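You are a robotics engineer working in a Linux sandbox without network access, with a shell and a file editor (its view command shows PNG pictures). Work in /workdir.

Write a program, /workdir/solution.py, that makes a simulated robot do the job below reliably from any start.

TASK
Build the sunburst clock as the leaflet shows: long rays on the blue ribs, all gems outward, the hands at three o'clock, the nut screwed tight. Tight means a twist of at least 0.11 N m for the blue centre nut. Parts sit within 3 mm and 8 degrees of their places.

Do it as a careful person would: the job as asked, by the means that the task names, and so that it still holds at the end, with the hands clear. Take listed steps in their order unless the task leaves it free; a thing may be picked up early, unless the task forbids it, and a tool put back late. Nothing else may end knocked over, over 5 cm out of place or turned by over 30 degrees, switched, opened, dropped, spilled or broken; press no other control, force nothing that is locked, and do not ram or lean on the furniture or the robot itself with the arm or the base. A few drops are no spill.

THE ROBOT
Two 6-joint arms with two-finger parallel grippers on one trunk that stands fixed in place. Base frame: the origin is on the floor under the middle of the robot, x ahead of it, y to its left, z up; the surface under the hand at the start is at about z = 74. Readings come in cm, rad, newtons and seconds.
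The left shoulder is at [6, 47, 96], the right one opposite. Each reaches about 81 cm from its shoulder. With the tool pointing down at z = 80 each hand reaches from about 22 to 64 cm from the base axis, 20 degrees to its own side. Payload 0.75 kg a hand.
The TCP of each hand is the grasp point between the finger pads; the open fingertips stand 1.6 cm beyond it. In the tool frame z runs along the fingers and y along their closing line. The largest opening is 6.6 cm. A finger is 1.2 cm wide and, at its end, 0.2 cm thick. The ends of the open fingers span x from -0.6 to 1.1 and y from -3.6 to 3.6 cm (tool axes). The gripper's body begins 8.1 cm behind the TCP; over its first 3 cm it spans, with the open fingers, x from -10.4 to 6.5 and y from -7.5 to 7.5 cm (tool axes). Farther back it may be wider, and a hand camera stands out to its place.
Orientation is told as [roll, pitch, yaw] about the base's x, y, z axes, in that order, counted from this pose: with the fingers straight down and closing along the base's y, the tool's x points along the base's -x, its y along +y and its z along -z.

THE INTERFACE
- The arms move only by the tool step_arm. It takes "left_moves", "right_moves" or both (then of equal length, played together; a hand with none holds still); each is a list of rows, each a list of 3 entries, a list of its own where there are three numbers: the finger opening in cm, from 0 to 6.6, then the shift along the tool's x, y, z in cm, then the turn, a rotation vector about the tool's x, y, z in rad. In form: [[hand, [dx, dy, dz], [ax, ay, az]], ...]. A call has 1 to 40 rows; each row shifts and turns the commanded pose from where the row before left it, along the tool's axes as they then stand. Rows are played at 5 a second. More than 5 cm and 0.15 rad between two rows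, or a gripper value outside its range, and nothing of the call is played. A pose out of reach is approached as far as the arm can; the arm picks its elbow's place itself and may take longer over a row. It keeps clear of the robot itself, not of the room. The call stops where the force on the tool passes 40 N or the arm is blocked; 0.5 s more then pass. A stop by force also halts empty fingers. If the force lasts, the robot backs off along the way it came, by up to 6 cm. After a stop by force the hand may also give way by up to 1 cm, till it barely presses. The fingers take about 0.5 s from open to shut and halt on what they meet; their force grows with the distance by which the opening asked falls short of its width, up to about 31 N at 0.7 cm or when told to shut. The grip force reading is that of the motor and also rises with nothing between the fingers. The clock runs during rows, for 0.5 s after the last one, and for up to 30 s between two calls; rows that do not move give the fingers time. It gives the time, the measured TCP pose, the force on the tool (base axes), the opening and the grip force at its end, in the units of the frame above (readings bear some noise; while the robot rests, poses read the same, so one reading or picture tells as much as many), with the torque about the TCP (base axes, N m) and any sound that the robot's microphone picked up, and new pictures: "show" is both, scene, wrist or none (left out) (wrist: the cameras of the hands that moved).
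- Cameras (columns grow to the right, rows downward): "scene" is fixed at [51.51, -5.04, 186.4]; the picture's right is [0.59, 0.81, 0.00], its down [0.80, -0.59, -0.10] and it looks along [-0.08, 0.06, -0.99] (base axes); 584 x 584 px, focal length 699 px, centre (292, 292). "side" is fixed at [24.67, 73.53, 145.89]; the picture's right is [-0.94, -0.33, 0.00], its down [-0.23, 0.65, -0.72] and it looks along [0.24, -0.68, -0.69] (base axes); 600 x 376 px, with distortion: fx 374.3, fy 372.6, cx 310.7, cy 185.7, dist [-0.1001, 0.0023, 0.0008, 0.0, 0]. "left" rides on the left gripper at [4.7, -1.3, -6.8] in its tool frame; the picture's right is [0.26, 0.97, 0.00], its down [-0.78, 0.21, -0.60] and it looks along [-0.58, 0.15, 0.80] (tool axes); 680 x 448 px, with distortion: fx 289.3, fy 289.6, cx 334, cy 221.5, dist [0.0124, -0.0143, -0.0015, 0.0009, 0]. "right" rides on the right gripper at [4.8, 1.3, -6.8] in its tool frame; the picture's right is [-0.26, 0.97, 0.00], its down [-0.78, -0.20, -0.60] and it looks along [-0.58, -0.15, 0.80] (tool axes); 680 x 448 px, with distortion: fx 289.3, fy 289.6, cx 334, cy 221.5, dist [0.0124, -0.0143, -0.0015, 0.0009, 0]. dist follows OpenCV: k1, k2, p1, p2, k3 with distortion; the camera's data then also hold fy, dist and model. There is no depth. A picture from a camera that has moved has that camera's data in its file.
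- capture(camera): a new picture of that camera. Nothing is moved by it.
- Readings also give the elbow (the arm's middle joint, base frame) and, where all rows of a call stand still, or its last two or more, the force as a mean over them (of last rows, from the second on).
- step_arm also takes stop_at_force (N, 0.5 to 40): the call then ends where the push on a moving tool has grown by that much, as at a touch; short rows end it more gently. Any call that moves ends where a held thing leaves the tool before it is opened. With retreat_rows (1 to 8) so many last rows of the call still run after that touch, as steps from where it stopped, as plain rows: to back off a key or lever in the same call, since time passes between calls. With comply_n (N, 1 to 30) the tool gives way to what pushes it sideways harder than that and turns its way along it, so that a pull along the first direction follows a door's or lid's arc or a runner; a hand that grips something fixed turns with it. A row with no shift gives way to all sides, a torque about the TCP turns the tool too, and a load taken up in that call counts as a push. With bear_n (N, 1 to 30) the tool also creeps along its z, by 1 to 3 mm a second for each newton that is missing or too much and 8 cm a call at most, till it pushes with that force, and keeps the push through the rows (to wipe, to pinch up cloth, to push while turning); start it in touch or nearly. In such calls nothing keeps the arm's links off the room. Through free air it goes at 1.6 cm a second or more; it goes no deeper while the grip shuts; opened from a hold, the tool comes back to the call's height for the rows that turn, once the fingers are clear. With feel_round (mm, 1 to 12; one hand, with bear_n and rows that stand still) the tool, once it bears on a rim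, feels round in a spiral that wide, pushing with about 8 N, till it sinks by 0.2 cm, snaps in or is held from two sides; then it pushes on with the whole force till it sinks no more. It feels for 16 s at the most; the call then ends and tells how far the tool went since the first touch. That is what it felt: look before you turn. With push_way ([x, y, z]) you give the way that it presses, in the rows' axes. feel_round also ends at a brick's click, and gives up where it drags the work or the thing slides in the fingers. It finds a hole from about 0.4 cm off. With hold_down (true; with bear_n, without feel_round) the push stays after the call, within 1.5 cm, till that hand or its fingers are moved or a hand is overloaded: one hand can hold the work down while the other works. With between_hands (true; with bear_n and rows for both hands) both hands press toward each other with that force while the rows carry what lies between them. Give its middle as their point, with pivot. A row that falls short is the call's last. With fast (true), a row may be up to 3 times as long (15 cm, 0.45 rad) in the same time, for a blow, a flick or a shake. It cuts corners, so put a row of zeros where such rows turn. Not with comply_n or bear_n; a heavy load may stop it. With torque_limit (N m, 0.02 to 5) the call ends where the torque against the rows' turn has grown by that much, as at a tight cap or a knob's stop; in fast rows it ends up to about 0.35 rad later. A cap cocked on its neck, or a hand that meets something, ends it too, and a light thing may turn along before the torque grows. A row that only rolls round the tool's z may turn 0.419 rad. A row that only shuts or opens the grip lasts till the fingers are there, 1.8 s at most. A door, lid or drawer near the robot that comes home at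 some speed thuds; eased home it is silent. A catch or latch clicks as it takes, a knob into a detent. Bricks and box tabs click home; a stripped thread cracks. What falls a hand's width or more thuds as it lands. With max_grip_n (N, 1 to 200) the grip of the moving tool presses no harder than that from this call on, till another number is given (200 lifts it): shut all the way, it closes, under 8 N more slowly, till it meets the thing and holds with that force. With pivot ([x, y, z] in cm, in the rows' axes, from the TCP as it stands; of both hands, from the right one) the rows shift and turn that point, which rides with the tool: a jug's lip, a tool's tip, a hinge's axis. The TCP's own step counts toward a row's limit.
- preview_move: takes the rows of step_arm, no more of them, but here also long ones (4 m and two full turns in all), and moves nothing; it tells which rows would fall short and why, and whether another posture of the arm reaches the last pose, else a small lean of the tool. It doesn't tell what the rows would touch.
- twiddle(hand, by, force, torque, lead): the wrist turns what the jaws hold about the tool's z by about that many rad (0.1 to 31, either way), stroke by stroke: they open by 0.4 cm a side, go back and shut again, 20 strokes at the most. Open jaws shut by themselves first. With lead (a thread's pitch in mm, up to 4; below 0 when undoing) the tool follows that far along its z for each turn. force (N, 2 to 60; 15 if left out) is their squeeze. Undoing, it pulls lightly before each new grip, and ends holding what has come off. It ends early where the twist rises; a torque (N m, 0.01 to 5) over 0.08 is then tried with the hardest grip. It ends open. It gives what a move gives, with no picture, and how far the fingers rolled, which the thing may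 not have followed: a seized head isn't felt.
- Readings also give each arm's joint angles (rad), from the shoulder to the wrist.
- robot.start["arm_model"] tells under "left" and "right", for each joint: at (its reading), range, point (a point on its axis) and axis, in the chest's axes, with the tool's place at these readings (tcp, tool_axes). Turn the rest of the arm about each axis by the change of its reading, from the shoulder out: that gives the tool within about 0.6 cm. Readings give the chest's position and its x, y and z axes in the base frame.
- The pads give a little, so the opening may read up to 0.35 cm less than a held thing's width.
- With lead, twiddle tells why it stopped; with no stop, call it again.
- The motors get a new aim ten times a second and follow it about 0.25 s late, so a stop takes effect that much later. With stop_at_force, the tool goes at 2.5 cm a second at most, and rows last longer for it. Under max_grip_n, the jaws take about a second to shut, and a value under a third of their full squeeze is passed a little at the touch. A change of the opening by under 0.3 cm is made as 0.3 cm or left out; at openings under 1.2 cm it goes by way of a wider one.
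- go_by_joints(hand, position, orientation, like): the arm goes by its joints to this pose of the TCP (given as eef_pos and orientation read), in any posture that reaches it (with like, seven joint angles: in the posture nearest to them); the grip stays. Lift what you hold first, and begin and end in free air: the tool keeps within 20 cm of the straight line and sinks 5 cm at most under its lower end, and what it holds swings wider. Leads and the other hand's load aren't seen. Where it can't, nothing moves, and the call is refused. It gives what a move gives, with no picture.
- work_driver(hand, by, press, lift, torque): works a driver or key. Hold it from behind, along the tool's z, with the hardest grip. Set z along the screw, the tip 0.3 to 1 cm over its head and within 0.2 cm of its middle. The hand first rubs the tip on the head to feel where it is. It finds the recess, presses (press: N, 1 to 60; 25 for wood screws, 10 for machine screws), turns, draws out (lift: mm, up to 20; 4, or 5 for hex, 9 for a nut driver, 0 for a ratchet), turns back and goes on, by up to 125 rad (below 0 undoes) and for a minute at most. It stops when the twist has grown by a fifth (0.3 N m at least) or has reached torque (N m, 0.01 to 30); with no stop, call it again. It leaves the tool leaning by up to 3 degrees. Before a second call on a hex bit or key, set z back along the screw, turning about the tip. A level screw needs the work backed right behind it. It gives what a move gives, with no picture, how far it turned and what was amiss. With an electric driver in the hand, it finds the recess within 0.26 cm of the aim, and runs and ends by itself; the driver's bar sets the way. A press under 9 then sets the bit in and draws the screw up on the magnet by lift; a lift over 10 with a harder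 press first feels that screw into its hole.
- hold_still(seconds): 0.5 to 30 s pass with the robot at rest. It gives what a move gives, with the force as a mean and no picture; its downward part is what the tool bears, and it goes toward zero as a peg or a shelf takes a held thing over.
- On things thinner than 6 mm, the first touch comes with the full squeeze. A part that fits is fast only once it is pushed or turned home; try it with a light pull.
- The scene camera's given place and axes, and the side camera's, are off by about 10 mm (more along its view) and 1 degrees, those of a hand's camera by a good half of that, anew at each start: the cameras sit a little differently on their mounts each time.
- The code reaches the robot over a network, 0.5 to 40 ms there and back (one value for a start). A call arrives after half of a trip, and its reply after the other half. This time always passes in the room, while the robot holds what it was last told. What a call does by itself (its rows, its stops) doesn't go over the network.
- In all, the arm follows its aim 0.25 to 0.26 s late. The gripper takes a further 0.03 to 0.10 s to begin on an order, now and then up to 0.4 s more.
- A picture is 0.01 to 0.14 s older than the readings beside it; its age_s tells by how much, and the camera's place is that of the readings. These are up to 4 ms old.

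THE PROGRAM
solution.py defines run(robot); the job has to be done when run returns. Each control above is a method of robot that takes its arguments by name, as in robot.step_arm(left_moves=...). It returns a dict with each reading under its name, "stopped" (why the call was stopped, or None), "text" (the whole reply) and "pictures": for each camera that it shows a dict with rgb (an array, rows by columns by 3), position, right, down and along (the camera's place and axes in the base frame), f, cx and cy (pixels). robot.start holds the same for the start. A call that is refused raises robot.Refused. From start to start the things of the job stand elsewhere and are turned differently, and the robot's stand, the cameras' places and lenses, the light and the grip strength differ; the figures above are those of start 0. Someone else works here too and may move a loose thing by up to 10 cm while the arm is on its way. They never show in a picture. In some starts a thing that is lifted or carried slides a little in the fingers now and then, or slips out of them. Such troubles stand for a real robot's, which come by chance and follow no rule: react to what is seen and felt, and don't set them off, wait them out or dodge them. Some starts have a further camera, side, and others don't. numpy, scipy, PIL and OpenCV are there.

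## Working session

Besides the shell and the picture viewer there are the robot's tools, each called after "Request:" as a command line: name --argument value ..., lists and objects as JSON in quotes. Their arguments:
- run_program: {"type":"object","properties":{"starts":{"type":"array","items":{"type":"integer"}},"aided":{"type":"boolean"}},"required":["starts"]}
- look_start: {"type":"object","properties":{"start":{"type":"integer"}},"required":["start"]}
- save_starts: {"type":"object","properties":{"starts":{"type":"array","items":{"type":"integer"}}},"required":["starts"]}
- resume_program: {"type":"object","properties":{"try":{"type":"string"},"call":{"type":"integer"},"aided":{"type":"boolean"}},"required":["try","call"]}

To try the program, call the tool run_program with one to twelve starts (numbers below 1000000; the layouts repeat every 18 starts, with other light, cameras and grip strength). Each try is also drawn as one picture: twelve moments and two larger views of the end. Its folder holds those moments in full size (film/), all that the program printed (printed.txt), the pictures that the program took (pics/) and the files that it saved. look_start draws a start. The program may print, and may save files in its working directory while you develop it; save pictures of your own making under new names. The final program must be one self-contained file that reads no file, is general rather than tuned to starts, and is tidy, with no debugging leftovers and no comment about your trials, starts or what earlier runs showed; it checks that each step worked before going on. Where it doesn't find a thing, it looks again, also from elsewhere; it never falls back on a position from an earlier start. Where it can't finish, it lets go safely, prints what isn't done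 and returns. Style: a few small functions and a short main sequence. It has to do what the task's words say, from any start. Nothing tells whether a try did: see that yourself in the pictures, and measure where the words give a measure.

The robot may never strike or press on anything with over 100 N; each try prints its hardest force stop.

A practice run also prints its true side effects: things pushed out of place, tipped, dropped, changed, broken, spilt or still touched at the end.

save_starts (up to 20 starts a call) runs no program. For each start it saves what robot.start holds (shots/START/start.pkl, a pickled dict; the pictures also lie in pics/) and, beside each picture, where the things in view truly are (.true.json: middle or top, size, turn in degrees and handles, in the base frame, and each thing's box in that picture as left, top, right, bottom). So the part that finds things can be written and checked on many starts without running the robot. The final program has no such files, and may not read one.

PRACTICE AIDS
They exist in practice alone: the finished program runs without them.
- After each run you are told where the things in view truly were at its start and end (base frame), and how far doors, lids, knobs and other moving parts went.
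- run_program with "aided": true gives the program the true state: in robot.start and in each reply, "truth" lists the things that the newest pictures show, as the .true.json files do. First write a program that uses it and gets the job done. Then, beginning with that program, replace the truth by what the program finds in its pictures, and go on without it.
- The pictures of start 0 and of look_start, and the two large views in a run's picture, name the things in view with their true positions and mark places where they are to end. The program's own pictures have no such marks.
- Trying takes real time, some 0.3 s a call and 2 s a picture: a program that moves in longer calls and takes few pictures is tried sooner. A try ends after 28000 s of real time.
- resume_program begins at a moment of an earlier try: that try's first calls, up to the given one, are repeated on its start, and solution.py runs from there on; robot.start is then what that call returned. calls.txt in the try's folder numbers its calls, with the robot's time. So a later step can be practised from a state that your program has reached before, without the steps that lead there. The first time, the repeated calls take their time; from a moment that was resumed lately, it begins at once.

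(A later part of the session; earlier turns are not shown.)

```bash
cd /workdir; cat dev/base.py dev/vis.py dev/kin.py dev/ba.py
```

```text
import numpy as np, cv2, os, pickle, time
from scipy.spatial.transform import Rotation as Rot
DOWN = np.diag([-1.0, 1.0, -1.0])
def rpy(r, p, y): return Rot.from_euler('xyz', [r, p, y]).as_matrix() @ DOWN
def rv(v): return Rot.from_rotvec(v).as_matrix()
class Logged:
    """records every call and reply in log.pkl"""
    def __init__(s, robot):
        s.robot, s.start, s.Refused = robot, robot.start, robot.Refused
        s.f = open('log.pkl', 'wb'); s.n = 0; s.note = None; s.put('start', {}, robot.start)
    def put(s, name, kw, r):
        r = dict(r); pics = {}
        for c, p in (r.get('pictures') or {}).items():
            p = dict(p); p['png'] = cv2.imencode('.png', p.pop('rgb')[:, :, ::-1])[1].tobytes(); pics[c] = p
        r['pictures'] = pics
        pickle.dump(dict(n=s.n, call=name, kw=kw, reply=r, note=s.note, wall=time.time()), s.f); s.f.flush(); s.n += 1; s.note = None
    def __getattr__(s, name):
        def call(**kw):
            r = getattr(s.robot, name)(**kw); s.put(name, kw, r); return r
        return call
class Arm:
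    def __init__(s, robot, side):
        s.robot, s.side = robot, side
        s.take(robot.start); s.cp, s.cR = s.p.copy(), s.R.copy(); s.grip = 6.6
    def take(s, r):
        s.r = r
        s.p = np.array(r[s.side + '_eef_pos']); s.R = rpy(*r[s.side + '_orientation'])
    def rows(s, p, R, grip, step=3.0, turn=0.14):
        p = np.array(p, float)
        w = Rot.from_matrix(s.cR.T @ R).as_rotvec()
        n = int(max(1, np.ceil(np.linalg.norm(p - s.cp) / step), np.ceil(np.linalg.norm(w) / turn)))
        out = []
        d = (p - s.cp) / n
        for i in range(n):
            out.append([grip, list(map(float, s.cR.T @ d)), list(map(float, w / n))])
            s.cR = s.cR @ rv(w / n)
        s.cp = p
        return out
    def go(s, p, R, grip=None, still=2, step=3.0, quiet=False, **kw):
        if grip is not None: s.grip = grip
        rows = s.rows(p, R, s.grip, step) + [[s.grip, [0, 0, 0], [0, 0, 0]]] * still
        while rows:
            s.robot.note = dict(side=s.side, cp=s.cp.copy(), cR=s.cR.copy())
            r = s.robot.step_arm(**{s.side + '_moves': rows[:40]}, **kw); rows = rows[40:]
        s.take(r)
        extra = [l for l in r['text'].split('\n') if not l.startswith(('left', 'right', 'chest', 'time'))]
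        if not quiet or extra: print(s.robot.n - 1, s.side, np.round(s.cp, 1), 'err', np.round(s.p - s.cp, 2), 'F', r[s.side + '_wrist_force'], 'op', r[s.side + '_opening'], r['stopped'], extra)
        if np.linalg.norm(s.p - s.cp) > 2: s.cp, s.cR = s.p.copy(), s.R.copy()
        return r
def tool(head, tilt=0.0, lean=None):
    """fingers down, tool's -x toward head; tilt>0 swings the fingers toward lean (default head)"""
    lean = head if lean is None else lean
    return rv(np.array([np.sin(lean), -np.cos(lean), 0]) * tilt) @ rpy(0, 0, head)
def load(path):
    out = []
    with open(path + '/log.pkl', 'rb') as f:
        while True:
            try: out.append(pickle.load(f))
            except Exception: return out
def img(p): return cv2.imdecode(np.frombuffer(p['png'], np.uint8), 1)
import sys; sys.path.insert(0,'/workdir/dev')
from base import *
from scipy.optimize import least_squares
from scipy.ndimage import map_coordinates
def T(R=np.eye(3), p=(0,0,0)):
    M=np.eye(4); M[:3,:3]=R; M[:3,3]=p; return M
def ap(M,P): return np.asarray(P,float)@M[:3,:3].T+M[:3,3]
def tw(x): return T(rv(x[3:6]),x[:3])
inv=np.linalg.inv
class View:
    def __init__(s,p):
        im=img(p) if 'png' in p else p['rgb'][:,:,::-1].copy()
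        s.f,s.c=p['f'],np.array([p['cx'],p['cy']])
        if 'dist' in p:
            K=np.array([[s.f,0,s.c[0]],[0,p['fy'],s.c[1]],[0,0,1]]); K2=K.copy(); K2[1,1]=s.f
            m1,m2=cv2.initUndistortRectifyMap(K,np.array(p['dist']),None,K2,im.shape[1::-1],cv2.CV_32FC1)
            im=cv2.remap(im,m1,m2,cv2.INTER_CUBIC,borderMode=cv2.BORDER_REPLICATE)
        s.im=im
        R=np.array([p['right'],p['down'],p['along']]).T; u,_,v=np.linalg.svd(R)
        s.pose=T(u@v,p['position'])
    def px(s,Pc): return Pc[...,:2]/Pc[...,2:]*s.f+s.c
    def proj(s,P,pose=None): return s.px(ap(inv(s.pose if pose is None else pose),P))
    def ray(s,uv): uv=np.asarray(uv,float); return np.concatenate([(uv-s.c)/s.f,np.ones(uv.shape[:-1]+(1,))],-1)
    def hit(s,uv,z,pose=None):
        M=s.pose if pose is None else pose
        d=s.ray(uv)@M[:3,:3].T; return M[:3,3]+d*((z-M[2,3])/d[...,2])[...,None]
    def ortho(s,c,half,res,z,pose=None,im=None):
        g=np.arange(-half,half+1e-6,res); X,Y=np.meshgrid(c[0]+g,c[1]+g,indexing='ij')
        uv=s.proj(np.stack([X,Y,X*0+z],-1),pose).astype(np.float32)
        return cv2.remap(s.im if im is None else im,uv[...,0],uv[...,1],cv2.INTER_LINEAR)
def toolpose(r,side): return T(rpy(*r[side+'_orientation']),r[side+'_eef_pos'])
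from vis import *
JS=[0,1,3,4,5,6]
class Kin:
    def __init__(s,start,side):
        m=start['arm_model'][side]; s.q0=np.array(m['at'])[JS]; s.pt=np.array(m['point'])[JS]+start['chest position']
        s.ax=np.array(m['axis'])[JS]; s.ax/=np.linalg.norm(s.ax,axis=1)[:,None]
        u,_,v=np.linalg.svd(np.array(m['tool_axes']).T); s.M0=T(u@v,np.array(m['tcp'])+start['chest position'])
    def fk(s,q,full=False):
        M=np.eye(4); P=[];A=[]
        for p,a,d in zip(s.pt,s.ax,q-s.q0):
            P.append(ap(M,p)); A.append(M[:3,:3]@a); R=rv(a*d); M=M@T(R,p-R@p)
        M=M@s.M0
        return (M,np.array(P),np.array(A)) if full else M
    def jac(s,q):
        M,P,A=s.fk(q,True); return M,np.vstack([np.cross(A,M[:3,3]-P).T,A.T])
    def ik(s,M,q):
        for i in range(8):
            N,J=s.jac(q); e=np.r_[M[:3,3]-N[:3,3],Rot.from_matrix(M[:3,:3]@N[:3,:3].T).as_rotvec()]
            q=q+np.linalg.solve(J,e)
        return q
def diff(A,B): return np.r_[A[:3,3]-B[:3,3],Rot.from_matrix(A[:3,:3]@B[:3,:3].T).as_rotvec()]
from kin import *
np.set_printoptions(precision=3,suppress=True,linewidth=200)
rng=np.random.default_rng(0)
PALE,BLUE,PINK,DARK,BRIGHT,GREY=(-1,1,1),(-1,0,1),(.3,-1,1),(-1,0,0),(0,0,1),(-1.3,1,0)
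def chan(v,w):
    if not hasattr(v,'ch'): v.ch={}; v.lg=cv2.GaussianBlur(np.log(v.im[...,::-1].astype(np.float32)+40),(0,0),0.7)
    if w not in v.ch: v.ch[w]=v.lg@np.float32(w)
    return v.ch[w]
def hull(v,M,V):
    Pc=ap(M,V); Pc[:,2]=np.maximum(Pc[:,2],.3); uv=v.px(Pc); return uv,cv2.convexHull(uv.astype(np.float32),returnPoints=False)[:,0]
def sample(v,M,shapes,hidden=None,step=5):
    """shapes: (verts, channel or None, [keep fn]); painted in order"""
    lab=np.full(v.im.shape[:2],-1,np.int16); out=[]
    for k,sh in enumerate(shapes):
        uv,h=hull(v,M,sh[0]); cv2.fillConvexPoly(lab,np.round(np.clip(uv[h],-3000,3000)*16).astype(np.int32),k,shift=4)
        if sh[1] is None: continue
        c=uv.mean(0); Z=np.maximum(ap(M,sh[0])[:,2],.3)
        for i,j in zip(h,np.roll(h,-1)):
            d=uv[j]-uv[i]; L=np.linalg.norm(d)
            if L<2 or L>3000: continue
            if len(sh)>2 and not sh[2](i,j): continue
            n=np.array([d[1],-d[0]])/L
            if n@(uv[i]-c)<0:n=-n
            m=max(1,int(L/step))
            for s in (np.arange(m)+.5)/m: out.append((k,i,j,s*Z[i]/(s*Z[i]+(1-s)*Z[j]),*n,*(uv[i]+s*d)))
    if hidden is not None: lab[hidden>0]=9999
    S=np.array(out); H,W=lab.shape; S=S[(S[:,6]>4)&(S[:,6]<W-5)&(S[:,7]>4)&(S[:,7]<H-5)]
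    at=lambda o:lab[tuple(np.round(S[:,6:8]+o*S[:,4:6]).astype(int).T[::-1])]
    return S[(at(-1.5)<=S[:,0])&(at(1.5)<S[:,0])&(at(3)<=S[:,0])]
def pts(shapes,S):
    base=np.cumsum([0]+[len(s[0]) for s in shapes]); V=np.vstack([s[0] for s in shapes]); k,i,j=S[:,:3].astype(int).T
    return V[base[k]+i]*(1-S[:,3:4])+V[base[k]+j]*S[:,3:4]
def profiles(v,shapes,S,reach):
    s=np.arange(-reach-1,reach+1.01,0.5); n=S[:,4:6]; D=np.zeros((len(S),len(s)),np.float32)
    for w in {sh[1] for sh in shapes if sh[1]}:
        sel=np.array([shapes[int(k)][1]==w for k in S[:,0]],bool)
        if not sel.any(): continue
        for o in (-1.5,0,1.5):
            q=((S[sel,6:8]+o*n[sel,::-1]*[1,-1])[:,None]+n[sel,None]*s[None,:,None]).astype(np.float32)
            D[sel]+=cv2.remap(chan(v,w),q[...,0],q[...,1],cv2.INTER_LINEAR,borderMode=cv2.BORDER_REPLICATE)/3
    return s[2:-2],D[:,:-4]-D[:,4:]
def jac(v,M,P,n):
    Pc=ap(M,P); a=np.c_[n,-(n*Pc[:,:2]).sum(1)/Pc[:,2]]*v.f/Pc[:,2:]; b=a@M[:3,:3]; return np.c_[b,np.cross(P,b)]
def wide(v,M,shapes,sigma,hidden=None,reach=25):
    S=sample(v,M,shapes,hidden); s,D=profiles(v,shapes,S,reach); J=jac(v,M,pts(shapes,S),S[:,4:6]); D=np.tanh(D/.4); x=np.zeros(6); r=np.arange(len(S))
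    for spread in (1,.5,.25,.12):
        E=cv2.GaussianBlur(D,(0,1),1+5*spread); c=x+rng.normal(size=(2000,6))*sigma*spread; c[0]=x
        sc=E[r,np.clip(np.round((c@J.T-s[0])*2).astype(int),0,len(s)-1)].mean(1)-.002*((c/sigma)**2).sum(1)
        x=c[sc.argmax()]
    return M@tw(x)
def match(v,M,shapes,hidden,reach):
    S=sample(v,M,shapes,hidden); s,D=profiles(v,shapes,S,reach)
    i=np.clip((D*np.exp(-.4*(s/reach)**2)).argmax(1),1,len(s)-2); r=np.arange(len(i)); a,b,c=D[r,i-1],D[r,i],D[r,i+1]
    off=s[i]+.25*np.clip((a-c)/np.minimum(a-2*b+c,-1e-6),-1,1); ok=(b>.12)&(b>=a)&(b>=c)
    return S,off,ok
def narrow(v,M,shapes,sigma,hidden=None,reaches=(5,3,2)):
    x=np.zeros(6); M0=M
    for reach in reaches:
        S,off,ok=match(v,M,shapes,hidden,reach); J=np.c_[jac(v,M,pts(shapes,S),S[:,4:6]),np.ones(len(S))]; d=np.zeros(7)
        L=np.diag(1/np.r_[sigma,.3]**2)
        for it in range(6):
            w=ok/(1+((off-J@d)/max(.5,reach/(it+1.5)))**2)/1.5**2
            d=np.linalg.solve(J.T@(J*w[:,None])+L,J.T@(w*off)-L@np.r_[x,0])
        x=x+d[:6]; M=M0@tw(x)
    return M,float(np.mean(ok&(abs(off-J@d)<1)))
def bundle(obs,model,G,keys,iters=6,reach=3,groups=None):
    """obs: dict(v,M0,x,sigma,hidden,arg); observations sharing 'g' share x. model(G,arg)->shapes"""
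    gs=sorted({o.get('g',id(o)) for o in obs},key=str); X={g:None for g in gs}
    for o in obs: X[o.get('g',id(o))]=o.get('x',np.zeros(6)).copy()
    K=len(keys)
    for it in range(iters):
        H=np.eye(K)*25; b=np.zeros(K); back=[]; fr=[]
        for g in gs:
            A=np.zeros((7+K,7+K)); gv=np.zeros(7+K)
            for o in [o for o in obs if o.get('g',id(o))==g]:
                v=o['v']; M=o['M0']@tw(X[g]); sh=model(G,o.get('arg')); S,off,ok=match(v,M,sh,o.get('hidden'),reach if it<iters-2 else 2); n=S[:,4:6]; P=pts(sh,S)
                J6=jac(v,M,P,n); JG=[((pts(model({**G,k:G[k]+1e-3},o.get('arg')),S)-P)/1e-3*J6[:,:3]).sum(1) for k in keys]
                J=np.c_[J6,np.ones(len(S)),np.array(JG).T]; w=ok/(1+(off/(1.5 if it<iters-2 else .7))**2)/1.5**2
                A+=J.T@(J*w[:,None]); gv+=J.T@(w*off); fr.append(np.mean(ok&(abs(off)<1))); sg=o['sigma']; o['frac']=fr[-1]
            L=1/np.r_[sg,o.get('bias',.2)]**2; A[:7,:7]+=np.diag(L); gv[:7]-=L*np.r_[X[g],0]; Ai=inv(A[:7,:7]); Kk=A[7:,:7]@Ai
            H+=A[7:,7:]-Kk@A[:7,7:]; b+=gv[7:]-Kk@gv[:7]; back.append((g,Ai,A[:7,7:],gv[:7]))
        d=np.linalg.solve(H,b)
        for k,e in zip(keys,d): G[k]=G[k]+e
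        for g,Ai,B,gv in back: X[g]=X[g]+(Ai@(gv-B@d))[:6]
    for o in obs: o['x']=X[o.get('g',id(o))]; o['M']=o['M0']@tw(o['x'])
    sd=np.sqrt(np.diag(inv(H))); print('frac %.2f'%np.mean(fr),' '.join(f'{k}={G[k]:.3f}±{e:.3f}' for k,e in zip(keys,sd)))
def draw(v,M,shapes,hidden=None,box=None,sc=2,gamma=.7,im=None):
    if im is None: im=cv2.resize((255*(v.im/255.)**gamma).astype(np.uint8),None,fx=sc,fy=sc,interpolation=cv2.INTER_CUBIC)
    S,off,ok=match(v,M,shapes,hidden,2)
    for s,o,k in zip(S,off,ok): cv2.circle(im,tuple(np.round(((s[6:8]+.5)*sc-.5)*16).astype(int)),14,(0,200,0) if k and abs(o)<1 else (0,0,255),-1,shift=4)
    if box is not None:
        c=np.clip(np.round(v.px(ap(M,box[0]))),[box[1]//2,box[2]//2],[v.im.shape[1]-box[1]//2,v.im.shape[0]-box[2]//2]).astype(int); im=im[(c[1]-box[2]//2)*sc:(c[1]+box[2]//2)*sc,(c[0]-box[1]//2)*sc:(c[0]+box[1]//2)*sc]
    return im
def grid(ims,cols,out='/workdir/pics/m.png'):
    h=max(i.shape[0] for i in ims); w=max(i.shape[1] for i in ims)
    ims=[cv2.copyMakeBorder(i,0,h-i.shape[0],0,w-i.shape[1],0) for i in ims]
    while len(ims)%cols: ims.append(np.zeros_like(ims[0]))
    cv2.imwrite(out,np.vstack([np.hstack(ims[i:i+cols]) for i in range(0,len(ims),cols)]))
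```

```bash
cd /workdir; cat dev/fing.py dev/clk.py dev/cal2.py dev/lm.py; cat lst.py
```

```text
from ba import *
F=dict(zt=1.6,xa=-.6,xb=.6,t=.2,y0=0.,xc=-1.3,xd=1.3,T=1.7,y1=0.)
def fingers(G,op,zb=-1.5):
    out=[]; k=(G['zt']-zb)/(G['zt']+1.5); mix=lambda a,b:a+(b-a)*k
    for s in (-1,1):
        V=[[x,s*(op/2+y),G['zt']] for x in (G['xa'],G['xb']) for y in (G['y0'],G['t'])]+[[x,s*(op/2+y),zb] for x in (mix(G['xa'],G['xc']),mix(G['xb'],G['xd'])) for y in (mix(G['y0'],G['y1']),mix(G['t'],G['T']))]
        out.append((np.array(V),DARK,lambda i,j:min(i,j)<4))
    return out
if __name__=='__main__':
    obs=[]
    def add(r,side,g):
        v=View(r['pictures'][side]); M0=inv(v.pose)@toolpose(r,side)
        obs.append(dict(v=v,M0=M0,sigma=np.array([.45,.45,.45,.006,.006,.006]),g=g,arg=r[side+'_opening']))
    for s in range(18):
        r=pickle.load(open(f'/workdir/shots/{s}/start.pkl','rb'))
        for side in ('left','right'): add(r,side,(s,side))
    for s in (0,3,4,12):
        log=load(f'/workdir/runs/005_start{s}')
        for side,ns in (('left',(4,5,6)),('right',(25,26,27))):
            for n in ns: add(log[n]['reply'],side,(s,side))
    print([np.round(inv(o['M0'])[:3,3],2) for o in obs[:4]],inv(obs[0]['M0'])[:3,:3].T)
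    for rep in range(3):
        X={}
        for o in obs:
            if o['g'] not in X:
                sh=fingers(F,o['arg']); M=wide(o['v'],o['M0'],sh,o['sigma'],reach=50); M=wide(o['v'],M,sh,o['sigma']/3); M,fr=narrow(o['v'],M,sh,o['sigma']); X[o['g']]=diff(inv(o['M0'])@M,np.eye(4))
            o['x']=X[o['g']]
        bundle(obs,fingers,F,['xa','xb','t','y0','xc','xd','T','y1'],8,reach=6)
    x=np.array([o['x'] for o in obs[:36]]); print(x.mean(0),x.std(0),np.round([o['frac'] for o in obs],2))
    grid([draw(o['v'],o['M'],fingers(F,o['arg']),box=([0,0,.5],400,240),sc=1,gamma=.5) for o in obs[:3]+obs[-9:]],4)
from ba import *
import fing
F=dict(zt=1.6,xa=-.16,xb=.83,t=.167,y0=0.007,xc=-1.235,xd=1.458,T=1.507,y1=0.298)
def fmask(v,Mt,op):
    m=np.zeros(v.im.shape[:2],np.uint8)
    for V,*_ in fing.fingers(F,op,-5.5):
        uv,h=hull(v,Mt,V); cv2.fillConvexPoly(m,np.round(np.clip(uv[h],-3000,3000)).astype(np.int32),1)
    return cv2.dilate(m,np.ones((7,7)))
def ring(r,z,n=48,ph=0): a=np.arange(n)*2*np.pi/n+ph; return np.c_[r*np.cos(a),r*np.sin(a),np.full(n,z)]
def sq(h,z): return np.array([[x,y,z] for x in (-h,h) for y in (-h,h)])
CG=dict(r1=8.58,w=.228,h1=.41,h2=.64,hip=.17,R=10.2,d=.8)
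def clock(G,arg=None):
    r0=13.6-G['r1']
    V=np.array([[x,y,z] for x in (r0,G['r1']) for y in (-G['w'],G['w']) for z in (0,G['h1'])]+[[x,y,G['h2']] for x in (r0+G['hip'],G['r1']-G['hip']) for y in (-.03,.03)])
    return [(np.vstack([ring(G['R'],0),ring(G['R'],-G['d'])]),GREY)]+[(V@rv([0,0,k*np.pi/6]).T,BRIGHT) for k in range(12)]+[(np.vstack([sq(.7,0),sq(.4,5.6)]),None)]
if __name__=='__main__':
    G0,data=pickle.load(open('geo.pkl','rb')); obs=[]; mounts={}
    for s in (0,3,4,12):
        log=load(f'/workdir/runs/005_start{s}')
        for side,n in (('left',6),('right',27)):
            r=log[n]['reply']; v=View(r['pictures'][side]); M0=inv(v.pose)@toolpose(r,side); sg=np.array([.45,.45,.45,.006,.006,.006]); sh=fing.fingers(F,r[side+'_opening'])
            M=wide(v,M0,sh,sg,reach=50); M=wide(v,M,sh,sg/3); M,fr=narrow(v,M,sh,sg); mounts[s,side]=M; print(s,side,inv(M)[:3,3],inv(M0)[:3,3],round(fr,2))
    for d in data:
        M=d['M'].copy(); M[:3,3]*=6.8/7; v=d['v']
        obs.append(dict(v=v,M0=M,sigma=np.array([1,1,1,.1,.1,.1]),hidden=fmask(v,mounts[d['s'],d['side']],6.6),s=d['s'],side=d['side'],r=d['r'],C=d['C'],n=d['n'],bias=.3))
    for rep in range(2): bundle(obs,clock,CG,list(CG),6,reach=4)
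    for o in obs: del o['v'].ch,o['v'].lg
    pickle.dump((obs,mounts),open('clk.pkl','wb'))
    grid([draw(o['v'],o['M'],clock(CG),o['hidden'],box=([0,0,0],400,260),sc=1) for o in obs[::11][:8]],4)
from ba import *
np.set_printoptions(precision=2)
obs,mounts=pickle.load(open('clk.pkl','rb'))
for s in (0,3,4,12):
  start=load(f'/workdir/runs/005_start{s}')[0]['reply']; K={sd:Kin(start,sd) for sd in ('left','right')}
  D=[o for o in obs if o['s']==s and o['frac']>.6]
  for d in D: sd=d['side']; d['q']=K[sd].ik(toolpose(d['r'],sd),np.array(d['r'][sd+'_joint angles'])[JS])
  def res(x):
    out=[]
    for d in D:
        a=x[4:16] if d['side']=='left' else x[16:28]
        cam=K[d['side']].fk(d['q']+a[:6])@tw(a[6:])@inv(mounts[s,d['side']]); Mo=d['M'].copy(); Mo[:3,3]*=1+x[3]
        e=diff(cam@Mo,T(p=np.r_[d['C'],77.3]+x[:3])); out.append(np.r_[e[:3],e[3:]*20])
    return np.r_[np.ravel(out),x[4:10]*.5,x[16:22]*.5,x[10:13]*.5,x[13:16]*10,x[22:25]*.5,x[25:28]*10]
  r=least_squares(res,np.zeros(28),loss='soft_l1',f_scale=0.1); e=r.fun[:6*len(D)].reshape(-1,6); x=r.x
  print(s,len(D),'rms mm',10*e[:,:3].std(0),'deg',np.degrees(e[:,3:].std(0)/20),'C',x[:3]+np.r_[D[0]['C'],77.3],'sc %.4f'%x[3])
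  for a in (x[4:16],x[16:28]): print('    off',np.degrees(a[:6]),'mount',a[6:9],np.degrees(a[9:]))
  if s==3: print(np.c_[[d['n'] for d in D],e[:,2]*10].T)
import sys; sys.path.insert(0,'/workdir/dev')
from base import *
# lm.py run cols scale n[:cam][:crop] ...
log=load(sys.argv[1]); cols=int(sys.argv[2]); sc=float(sys.argv[3]); ims=[]
for a in sys.argv[4:]:
    a=a.split(':'); e=log[int(a[0])]; pics=e['reply']['pictures']
    cam=a[1] if len(a)>1 and a[1] else list(pics)[-1]
    im=img(pics[cam])
    if len(a)>2: c=list(map(int,a[2].split(','))); im=im[c[1]:c[3],c[0]:c[2]]
    im=cv2.resize(im,None,fx=sc,fy=sc,interpolation=cv2.INTER_CUBIC if sc>1 else cv2.INTER_AREA)
    cv2.putText(im,f'{a[0]} {cam}',(3,14),0,0.5,(0,255,0),1); ims.append(im)
h=max(i.shape[0] for i in ims); w=max(i.shape[1] for i in ims)
ims=[cv2.copyMakeBorder(i,0,h-i.shape[0],0,w-i.shape[1],0) for i in ims]
while len(ims)%cols: ims.append(np.zeros_like(ims[0]))
cv2.imwrite('/workdir/pics/m.png',np.vstack([np.hstack(ims[i:i+cols]) for i in range(0,len(ims),cols)]))
import json,glob,pickle,numpy as np
for i in range(18):
    th={}
    for f in sorted(glob.glob(f'shots/{i}/pics/*.true.json')):
        for t in json.load(open(f))['things']:
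            th[(t['name'],tuple(t['centre']))]=t
    s=pickle.load(open(f'shots/{i}/start.pkl','rb'))
    print('==',i,len(th),list(s['pictures']),s['chest position'],s['pictures']['scene']['position'],round(s['pictures']['scene']['f']),round(s['pictures']['left']['f']), s['left_eef_pos'],s['right_eef_pos'])
    out=[]
    for k,t in sorted(th.items()):
        nm=''.join(w[0] for w in t['name'].split())
        ex=''
        if t['tilt']!=0: ex=f" TILT{t['tilt']} {t['size']} {t['foot_top_z']}"
        out.append(f"{nm}({t['centre'][0]:.0f},{t['centre'][1]:.0f},{t['centre'][2]},{t['yaw']:.0f}{ex})")
    print(' '.join(out))
```

View /workdir/start0/pics/000_scene.png

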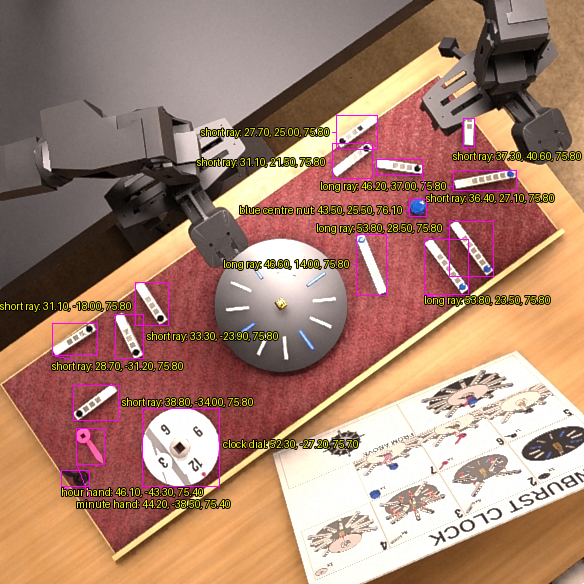

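```bash
cd /workdir; python3 dev/lm.py runs/004_start0 4 0.6 30 31 32 33 47 48 49 50 64 65 66 67 81 82 83 84 98 99 100 101; cp pics/m.png pics/a.png; python3 dev/lm.py runs/004_start0 3 0.7 37 38 39 54 55 56 71 72 73 88 89 90 105 106 107; cp pics/m.png pics/b.png; python3 lst.py
```

```text
== 0 16 ['scene', 'right', 'left', 'side'] [-0.01, -0.03, 95.99] [ 51.51  -5.04 186.4 ] 699 289 [38.96, 30.24, 104.31] [28.62, -3.66, 106.13]
bcn(44,26,76.1,-90) cd(52,-27,75.7,-84) hh(46,-43,75.4,123) lr(46,37,75.8,-25) lr(47,14,75.8,76) lr(54,24,75.8,-90) lr(54,28,75.8,-91) mh(44,-38,75.4,-90) sr(28,25,75.8,-180) sr(29,-31,75.8,-2) sr(31,-18,75.8,-92) sr(31,22,75.8,2) sr(33,-24,75.8,-99) sr(36,27,75.8,-44) sr(37,41,75.8,51) sr(39,-34,75.8,-179)
== 1 16 ['scene', 'right', 'left', 'side'] [-0.01, 0.02, 96.01] [ 26.29 -19.6  182.69] 564 289 [29.71, 19.16, 109.71] [33.04, -12.35, 105.28]
bcn(48,19,76.1,-172) cd(54,-31,75.7,-102) hh(58,-53,75.4,-17) lr(53,4,75.8,82) lr(55,30,75.8,116) lr(59,18,75.8,-91) lr(62,10,75.8,-169) mh(49,-48,75.4,-90) sr(31,4,75.5,-149 TILT18 [1.3, 7.3, 1.5] [74.0, 76.9]) sr(35,-27,75.8,-172) sr(35,-50,75.8,-121) sr(40,-36,75.8,-89) sr(40,18,75.8,-91) sr(42,-43,75.8,122) sr(42,24,75.8,-92) sr(47,12,75.8,107)
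== 2 16 ['scene', 'right', 'left', 'side'] [-0.0, 0.0, 96.0] [ -0.55 -14.55 212.69] 725 289 [38.65, 28.05, 104.95] [28.39, -4.72, 104.17]
bcn(47,14,76.1,162) cd(57,-26,75.7,-1) hh(61,-46,75.4,-119) lr(55,12,75.8,-43) lr(59,18,75.8,-90) lr(59,24,75.8,-91) lr(59,34,75.8,139) mh(49,-44,75.4,-90) sr(32,-41,75.5,37 TILT18 [1.3, 7.3, 1.5] [74.0, 77.1]) sr(36,8,75.8,-54) sr(36,18,75.8,-179) sr(40,24,75.8,-91) sr(40,33,75.8,-84) sr(40,-44,75.8,-126) sr(42,-37,75.8,-127) sr(42,-24,75.8,-130)
== 3 16 ['scene', 'right', 'left', 'side'] [0.01, -0.01, 95.98] [ 24.08  -3.25 182.96] 531 289 [36.08, 31.76, 102.73] [35.25, -0.77, 97.03]
bcn(49,30,76.1,67) cd(54,-20,75.7,1) hh(61,-36,75.4,168) lr(55,43,75.5,134 TILT12 [1.3, 9.8, 1.5] [74.0, 77.1]) lr(59,33,75.8,102) lr(59,24,75.8,-90) lr(60,17,75.8,-125) mh(49,-38,75.4,-90) sr(32,16,75.7,-41 TILT20 [1.3, 7.3, 1.5] [74.0, 77.3]) sr(34,-31,75.8,-98) sr(34,-24,75.8,20) sr(35,-36,75.8,-102) sr(36,28,75.8,-95) sr(42,36,75.8,32) sr(43,-21,75.8,-155) sr(48,22,75.8,85)
== 4 16 ['scene', 'right', 'left', 'side'] [-0.01, 0.0, 96.0] [ 35.95   7.75 181.3 ] 575 289 [30.73, 17.45, 107.72] [34.25, -8.08, 97.07]
bcn(54,19,76.1,91) cd(61,-37,75.7,-84) hh(63,-50,75.4,86) lr(58,4,75.8,-83) lr(62,29,75.8,91) lr(64,14,75.8,-90) lr(64,18,75.8,-91) mh(54,-48,75.4,-90) sr(37,-38,75.6,-69 TILT14 [1.3, 7.3, 1.5] [74.0, 77.3]) sr(37,28,75.7,62 TILT16 [1.3, 7.3, 1.5] [74.0, 77.4]) sr(38,11,75.8,-15) sr(40,-30,75.8,100) sr(40,2,75.8,93) sr(43,-48,75.8,-80) sr(44,18,75.8,-91) sr(49,-43,75.8,103)
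== 5 16 ['scene', 'right', 'left', 'side'] [-0.01, 0.02, 96.0] [ 53.32  11.93 188.79] 565 289 [33.68, 24.77, 108.11] [28.77, -2.1, 104.17]
bcn(48,23,76.1,-135) cd(54,-25,75.7,152) hh(62,-43,75.4,-72) lr(57,43,75.6,-152 TILT11 [1.3, 9.8, 1.5] [74.0, 77.2]) lr(59,18,75.8,-89) lr(59,24,75.8,-90) lr(59,28,75.8,-91) mh(49,-38,75.4,-90) sr(33,22,75.8,133) sr(39,-19,75.8,-178) sr(40,-26,75.8,-89) sr(40,28,75.8,-91) sr(40,38,75.8,-48) sr(40,-33,75.8,102) sr(41,-39,75.8,-122) sr(42,12,75.8,-104)
== 6 16 ['scene', 'right', 'left', 'side'] [0.01, -0.01, 96.0] [ 20.02 -12.69 183.26] 515 289 [35.64, 21.66, 100.1] [34.44, -7.49, 102.36]
bcn(46,13,76.1,2) cd(51,-37,75.7,-84) hh(46,-54,75.4,3) lr(51,30,75.8,-47) lr(53,21,75.8,74) lr(54,8,75.8,-89) lr(54,14,75.8,-90) mh(44,-48,75.4,-90) sr(29,14,75.8,-96) sr(30,22,75.8,135) sr(30,-38,75.8,5) sr(30,8,75.8,-92) sr(31,-28,75.8,-97) sr(33,-47,75.8,-168) sr(33,30,75.8,78) sr(37,-36,75.8,76)
== 7 16 ['scene', 'right', 'left', 'side'] [0.02, -0.0, 95.99] [ 15.95 -22.05 183.68] 572 289 [33.03, 25.56, 107.0] [28.74, -2.65, 104.23]
bcn(42,27,76.1,162) cd(53,-29,75.7,169) hh(46,-49,75.4,108) lr(50,15,75.8,93) lr(53,39,74.6,79 TILT90 [1.3, 9.8, 1.5] [74.0, 75.3]) lr(54,18,75.8,-90) lr(54,24,75.8,-91) mh(44,-44,75.4,-90) sr(26,-26,74.6,25 TILT90 [1.3, 7.3, 1.5] [74.0, 75.3]) sr(26,36,74.6,-15 TILT90 [1.3, 7.3, 1.5] [74.0, 75.3]) sr(31,17,75.8,-69) sr(33,10,75.8,119) sr(34,24,75.8,-91) sr(35,-30,75.8,173) sr(35,-43,75.8,-78) sr(40,-36,75.8,-3)
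== 8 16 ['scene', 'right', 'left', 'side'] [0.0, -0.01, 96.02] [  3.32 -13.59 215.03] 710 289 [33.8, 37.16, 101.26] [28.76, -1.7, 104.85]
bcn(46,32,76.1,8) cd(51,-22,75.7,-84) hh(55,-41,75.0,141 TILT21 [2.2, 4.7, 0.9] [73.7, 76.3]) lr(50,39,75.8,-69) lr(54,28,75.8,-90) lr(54,34,75.8,-91) lr(54,22,75.8,-53) mh(44,-34,75.4,-90) sr(31,-32,75.8,-43) sr(34,34,75.8,78) sr(34,-26,75.8,-88) sr(34,28,75.8,-92) sr(36,-15,75.8,-122) sr(37,-21,75.8,-68) sr(38,44,75.8,-87) sr(40,19,75.8,91)
== 9 16 ['scene', 'right', 'left', 'side'] [0.02, 0.0, 96.01] [ 15.58 -21.63 179.15] 530 289 [40.25, 31.98, 107.74] [34.02, -8.97, 97.15]
bcn(48,20,76.1,-90) cd(53,-31,75.7,30) hh(59,-47,75.4,-80) lr(51,11,75.8,-40) lr(54,35,75.8,59) lr(59,18,75.8,-90) lr(59,24,75.8,-91) mh(49,-44,75.4,-90) sr(34,-43,75.8,167) sr(40,-36,75.8,-88) sr(40,-32,75.8,-89) sr(40,18,75.8,-92) sr(40,35,75.8,-137) sr(41,-24,75.8,150) sr(42,9,75.8,-180) sr(43,28,75.8,102)
== 10 16 ['scene', 'right', 'left', 'side'] [0.01, 0.01, 96.02] [ 20.64 -21.61 182.84] 562 289 [37.63, 30.06, 99.67] [34.87, -4.54, 97.1]
bcn(43,22,76.1,-35) cd(47,-32,75.7,3) hh(51,-49,75.4,-118) lr(45,11,75.8,7) lr(48,34,75.8,-131) lr(54,18,75.8,-90) lr(54,24,75.8,-91) mh(44,-44,75.4,-90) sr(28,29,75.8,173) sr(29,-37,75.8,113) sr(30,-31,75.8,-116) sr(30,-23,75.8,-91) sr(31,20,75.8,101) sr(35,37,75.8,109) sr(35,-42,75.8,86) sr(35,11,75.8,70)
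== 11 16 ['scene', 'right', 'left', 'side'] [-0.02, 0.0, 96.0] [ 55.84  34.33 216.77] 802 289 [32.84, 25.91, 110.26] [34.83, -4.8, 97.06]
bcn(46,26,76.1,75) cd(55,-23,75.7,6) hh(62,-33,75.4,-111) lr(49,33,75.8,104) lr(50,44,75.8,-161) lr(59,24,75.8,-89) lr(59,28,75.8,-90) mh(49,-34,75.4,-90) sr(33,-34,75.8,59) sr(33,37,75.8,95) sr(39,-11,75.8,67) sr(39,-26,75.8,85) sr(40,-22,75.8,-89) sr(40,28,75.8,-92) sr(40,34,75.8,-91) sr(44,19,75.8,-140)
== 12 16 ['scene', 'right', 'left', 'side'] [0.01, 0.02, 96.01] [ 17.51  -9.78 182.54] 529 289 [37.39, 39.22, 104.98] [35.26, 1.02, 97.24]
bcn(45,28,76.1,-131) cd(53,-22,75.7,-7) hh(57,-39,75.4,145) lr(53,40,75.8,157) lr(56,33,75.8,-84) lr(58,22,75.8,-27) lr(59,28,75.8,-90) mh(49,-34,75.4,-90) sr(32,-22,75.8,-90) sr(32,-31,75.8,-120) sr(34,-26,75.8,-75) sr(37,28,75.8,-67) sr(40,24,75.8,-90) sr(40,48,75.5,141 TILT13 [1.3, 7.3, 1.5] [74.0, 77.0]) sr(41,-16,75.8,-25) sr(41,34,75.8,72)
== 13 16 ['scene', 'right', 'left', 'side'] [-0.01, 0.02, 96.01] [  9.54  -1.65 179.2 ] 500 289 [35.62, 26.18, 101.1] [34.17, -8.4, 97.09]
bcn(42,21,76.1,44) cd(51,-30,75.7,104) hh(49,-48,75.4,-61) lr(54,18,75.8,-90) lr(54,24,75.8,-91) lr(56,35,75.8,-51) lr(58,10,75.8,13) mh(44,-44,75.4,-90) sr(27,-40,74.8,180) sr(28,-29,75.8,-177) sr(34,31,75.8,-25) sr(34,-26,75.8,-92) sr(34,18,75.8,-92) sr(34,24,75.8,-91) sr(35,-36,75.8,123) sr(40,9,75.8,-28)
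== 14 16 ['scene', 'right', 'left', 'side'] [-0.01, 0.02, 96.0] [ 20.63 -24.88 177.85] 590 289 [36.71, 19.81, 99.35] [33.25, -11.67, 101.5]
bcn(51,17,76.1,54) cd(61,-35,75.7,38) hh(63,-48,75.4,-90) lr(56,33,75.5,-123 TILT14 [1.3, 9.8, 1.5] [74.0, 77.0]) lr(61,21,75.8,-99) lr(64,8,75.8,-89) lr(64,14,75.8,-90) mh(54,-48,75.4,-90) sr(37,-23,75.6,-70 TILT14 [1.3, 7.3, 1.5] [74.0, 77.3]) sr(37,7,75.7,135 TILT18 [1.3, 7.3, 1.5] [74.0, 77.3]) sr(44,26,75.8,-146) sr(44,-42,75.8,-88) sr(44,14,75.8,-92) sr(44,18,75.8,-91) sr(46,-48,75.8,-143) sr(46,-34,75.8,88)
== 15 16 ['scene', 'right', 'left', 'side'] [-0.01, 0.01, 95.99] [ 51.07 -15.56 189.11] 568 289 [39.85, 24.15, 102.98] [26.49, -11.54, 108.0]
bcn(41,19,76.1,25) cd(51,-37,75.7,173) hh(54,-60,75.4,-123) lr(44,2,75.8,-25) lr(51,27,75.8,-177) lr(54,8,75.8,-90) lr(56,17,75.8,157) mh(44,-54,75.4,-90) sr(27,-43,75.6,154 TILT26 [1.3, 7.3, 1.5] [74.0, 77.2]) sr(29,-53,75.8,68) sr(30,14,75.8,51) sr(33,26,75.8,119) sr(34,8,75.8,-92) sr(37,-47,75.8,7) sr(37,0,75.8,127) sr(38,-33,75.8,-106)
== 16 16 ['scene', 'right', 'left', 'side'] [0.03, -0.01, 96.0] [ 28.99 -25.27 182.97] 600 289 [41.96, 32.85, 106.9] [35.05, -4.26, 102.46]
bcn(46,26,76.1,-90) cd(56,-27,75.7,-84) hh(58,-45,75.4,-161) lr(52,36,75.8,111) lr(59,18,75.8,-89) lr(59,24,75.8,-90) lr(59,28,75.8,-91) mh(49,-38,75.4,-90) sr(32,19,75.7,-77 TILT14 [1.3, 7.3, 1.5] [74.0, 77.3]) sr(35,-28,75.8,-53) sr(35,24,75.8,115) sr(37,41,75.8,-8) sr(38,-39,75.8,-7) sr(40,28,75.8,-91) sr(40,-17,75.8,-97) sr(44,-26,75.8,-106)
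== 17 16 ['scene', 'right', 'left', 'side'] [-0.01, -0.01, 96.0] [ 40.72 -30.04 183.87] 497 289 [37.28, 29.16, 107.42] [35.09, -2.74, 97.02]
bcn(44,30,76.1,147) cd(53,-25,75.7,-169) hh(51,-46,75.4,-169) lr(51,40,75.8,-33) lr(54,16,75.8,-1) lr(54,24,75.8,-90) lr(54,28,75.8,-91) mh(44,-38,75.4,-90) sr(28,31,75.8,-28) sr(29,-20,75.8,-143) sr(30,-38,75.8,142) sr(31,41,75.8,155) sr(35,-31,75.8,-88) sr(38,-23,75.8,42) sr(38,27,75.8,-41) sr(40,19,75.8,89)
```

View /workdir/pics/a.png

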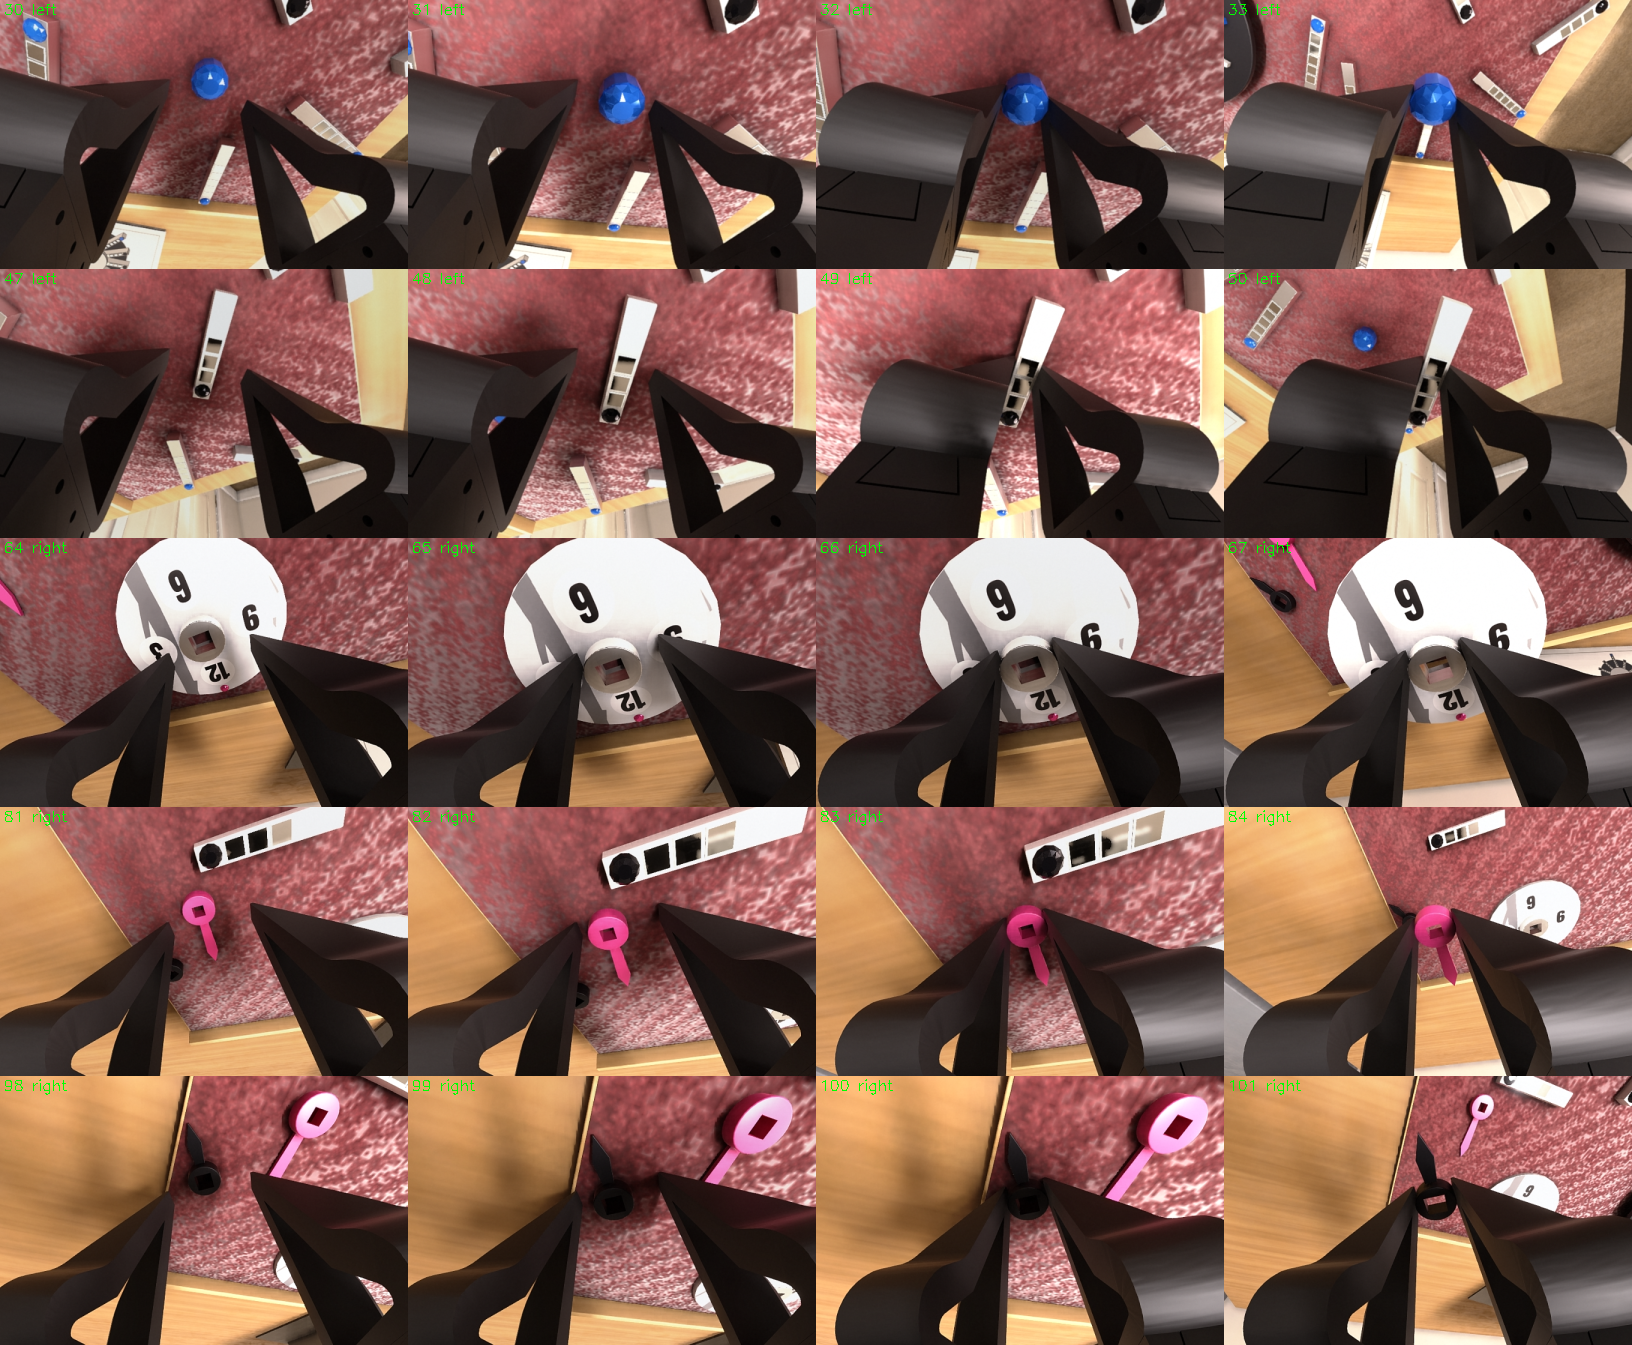

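View /workdir/pics/b.png

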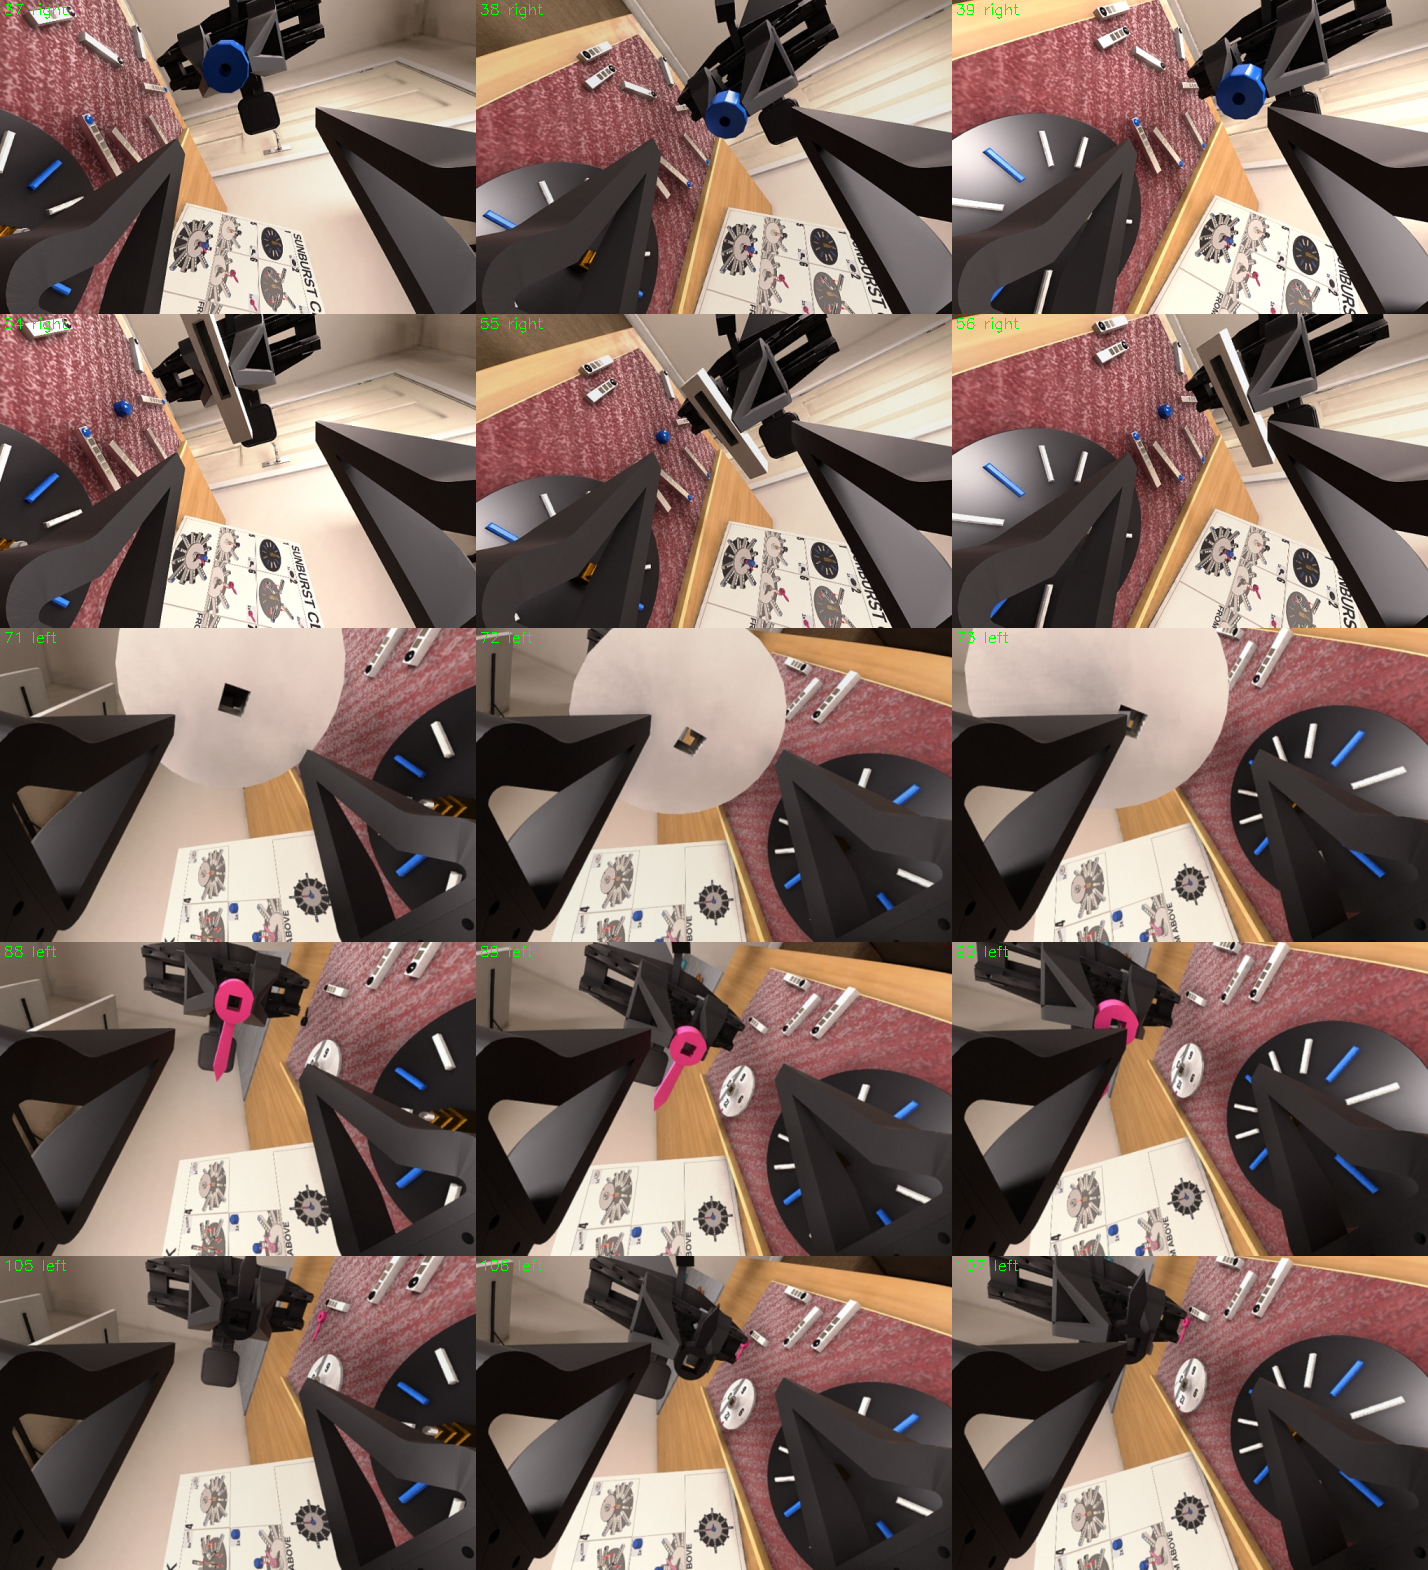

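```bash
cd /workdir; ls runs/002_start0/pics runs/003_start7/pics | head -120; python3 dev/lm.py runs/005_start0 4 0.6 8 9 10 11 12 13 14 15 16 17 18 19 20 21 28 29; cp pics/m.png pics/a.png
```

```text
runs/002_start0/pics:
000_left.json
000_left.png
000_right.json
000_right.png
000_scene.json
000_scene.png
000_side.json
000_side.png
001_scene.json
001_scene.png
002_left.json
002_left.png
003_left.json
003_left.png
004_left.json
004_left.png
005_left.json
005_left.png
005_scene.json
005_scene.png
006_right.json
006_right.png
007_right.json
007_right.png
008_right.json
008_right.png
011_right.json
011_right.png
012_right.json
012_right.png
014_right.json
014_right.png
015_right.json
015_right.png
016_left.json
016_left.png
018_left.json
018_left.png
019_left.json
019_left.png

runs/003_start7/pics:
000_left.json
000_left.png
000_right.json
000_right.png
000_scene.json
000_scene.png
000_side.json
000_side.png
001_scene.json
001_scene.png
002_left.json
002_left.png
003_left.json
003_left.png
004_left.json
004_left.png
006_left.json
006_left.png
008_right.json
008_right.png
010_right.json
010_right.png
011_right.json
011_right.png
012_right.json
012_right.png
016_left.json
016_left.png
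020_left.json
020_left.png
024_left.json
024_left.png
028_left.json
028_left.png
033_left.json
033_left.png
037_right.json
037_right.png
041_right.json
041_right.png
045_right.json
045_right.png
```

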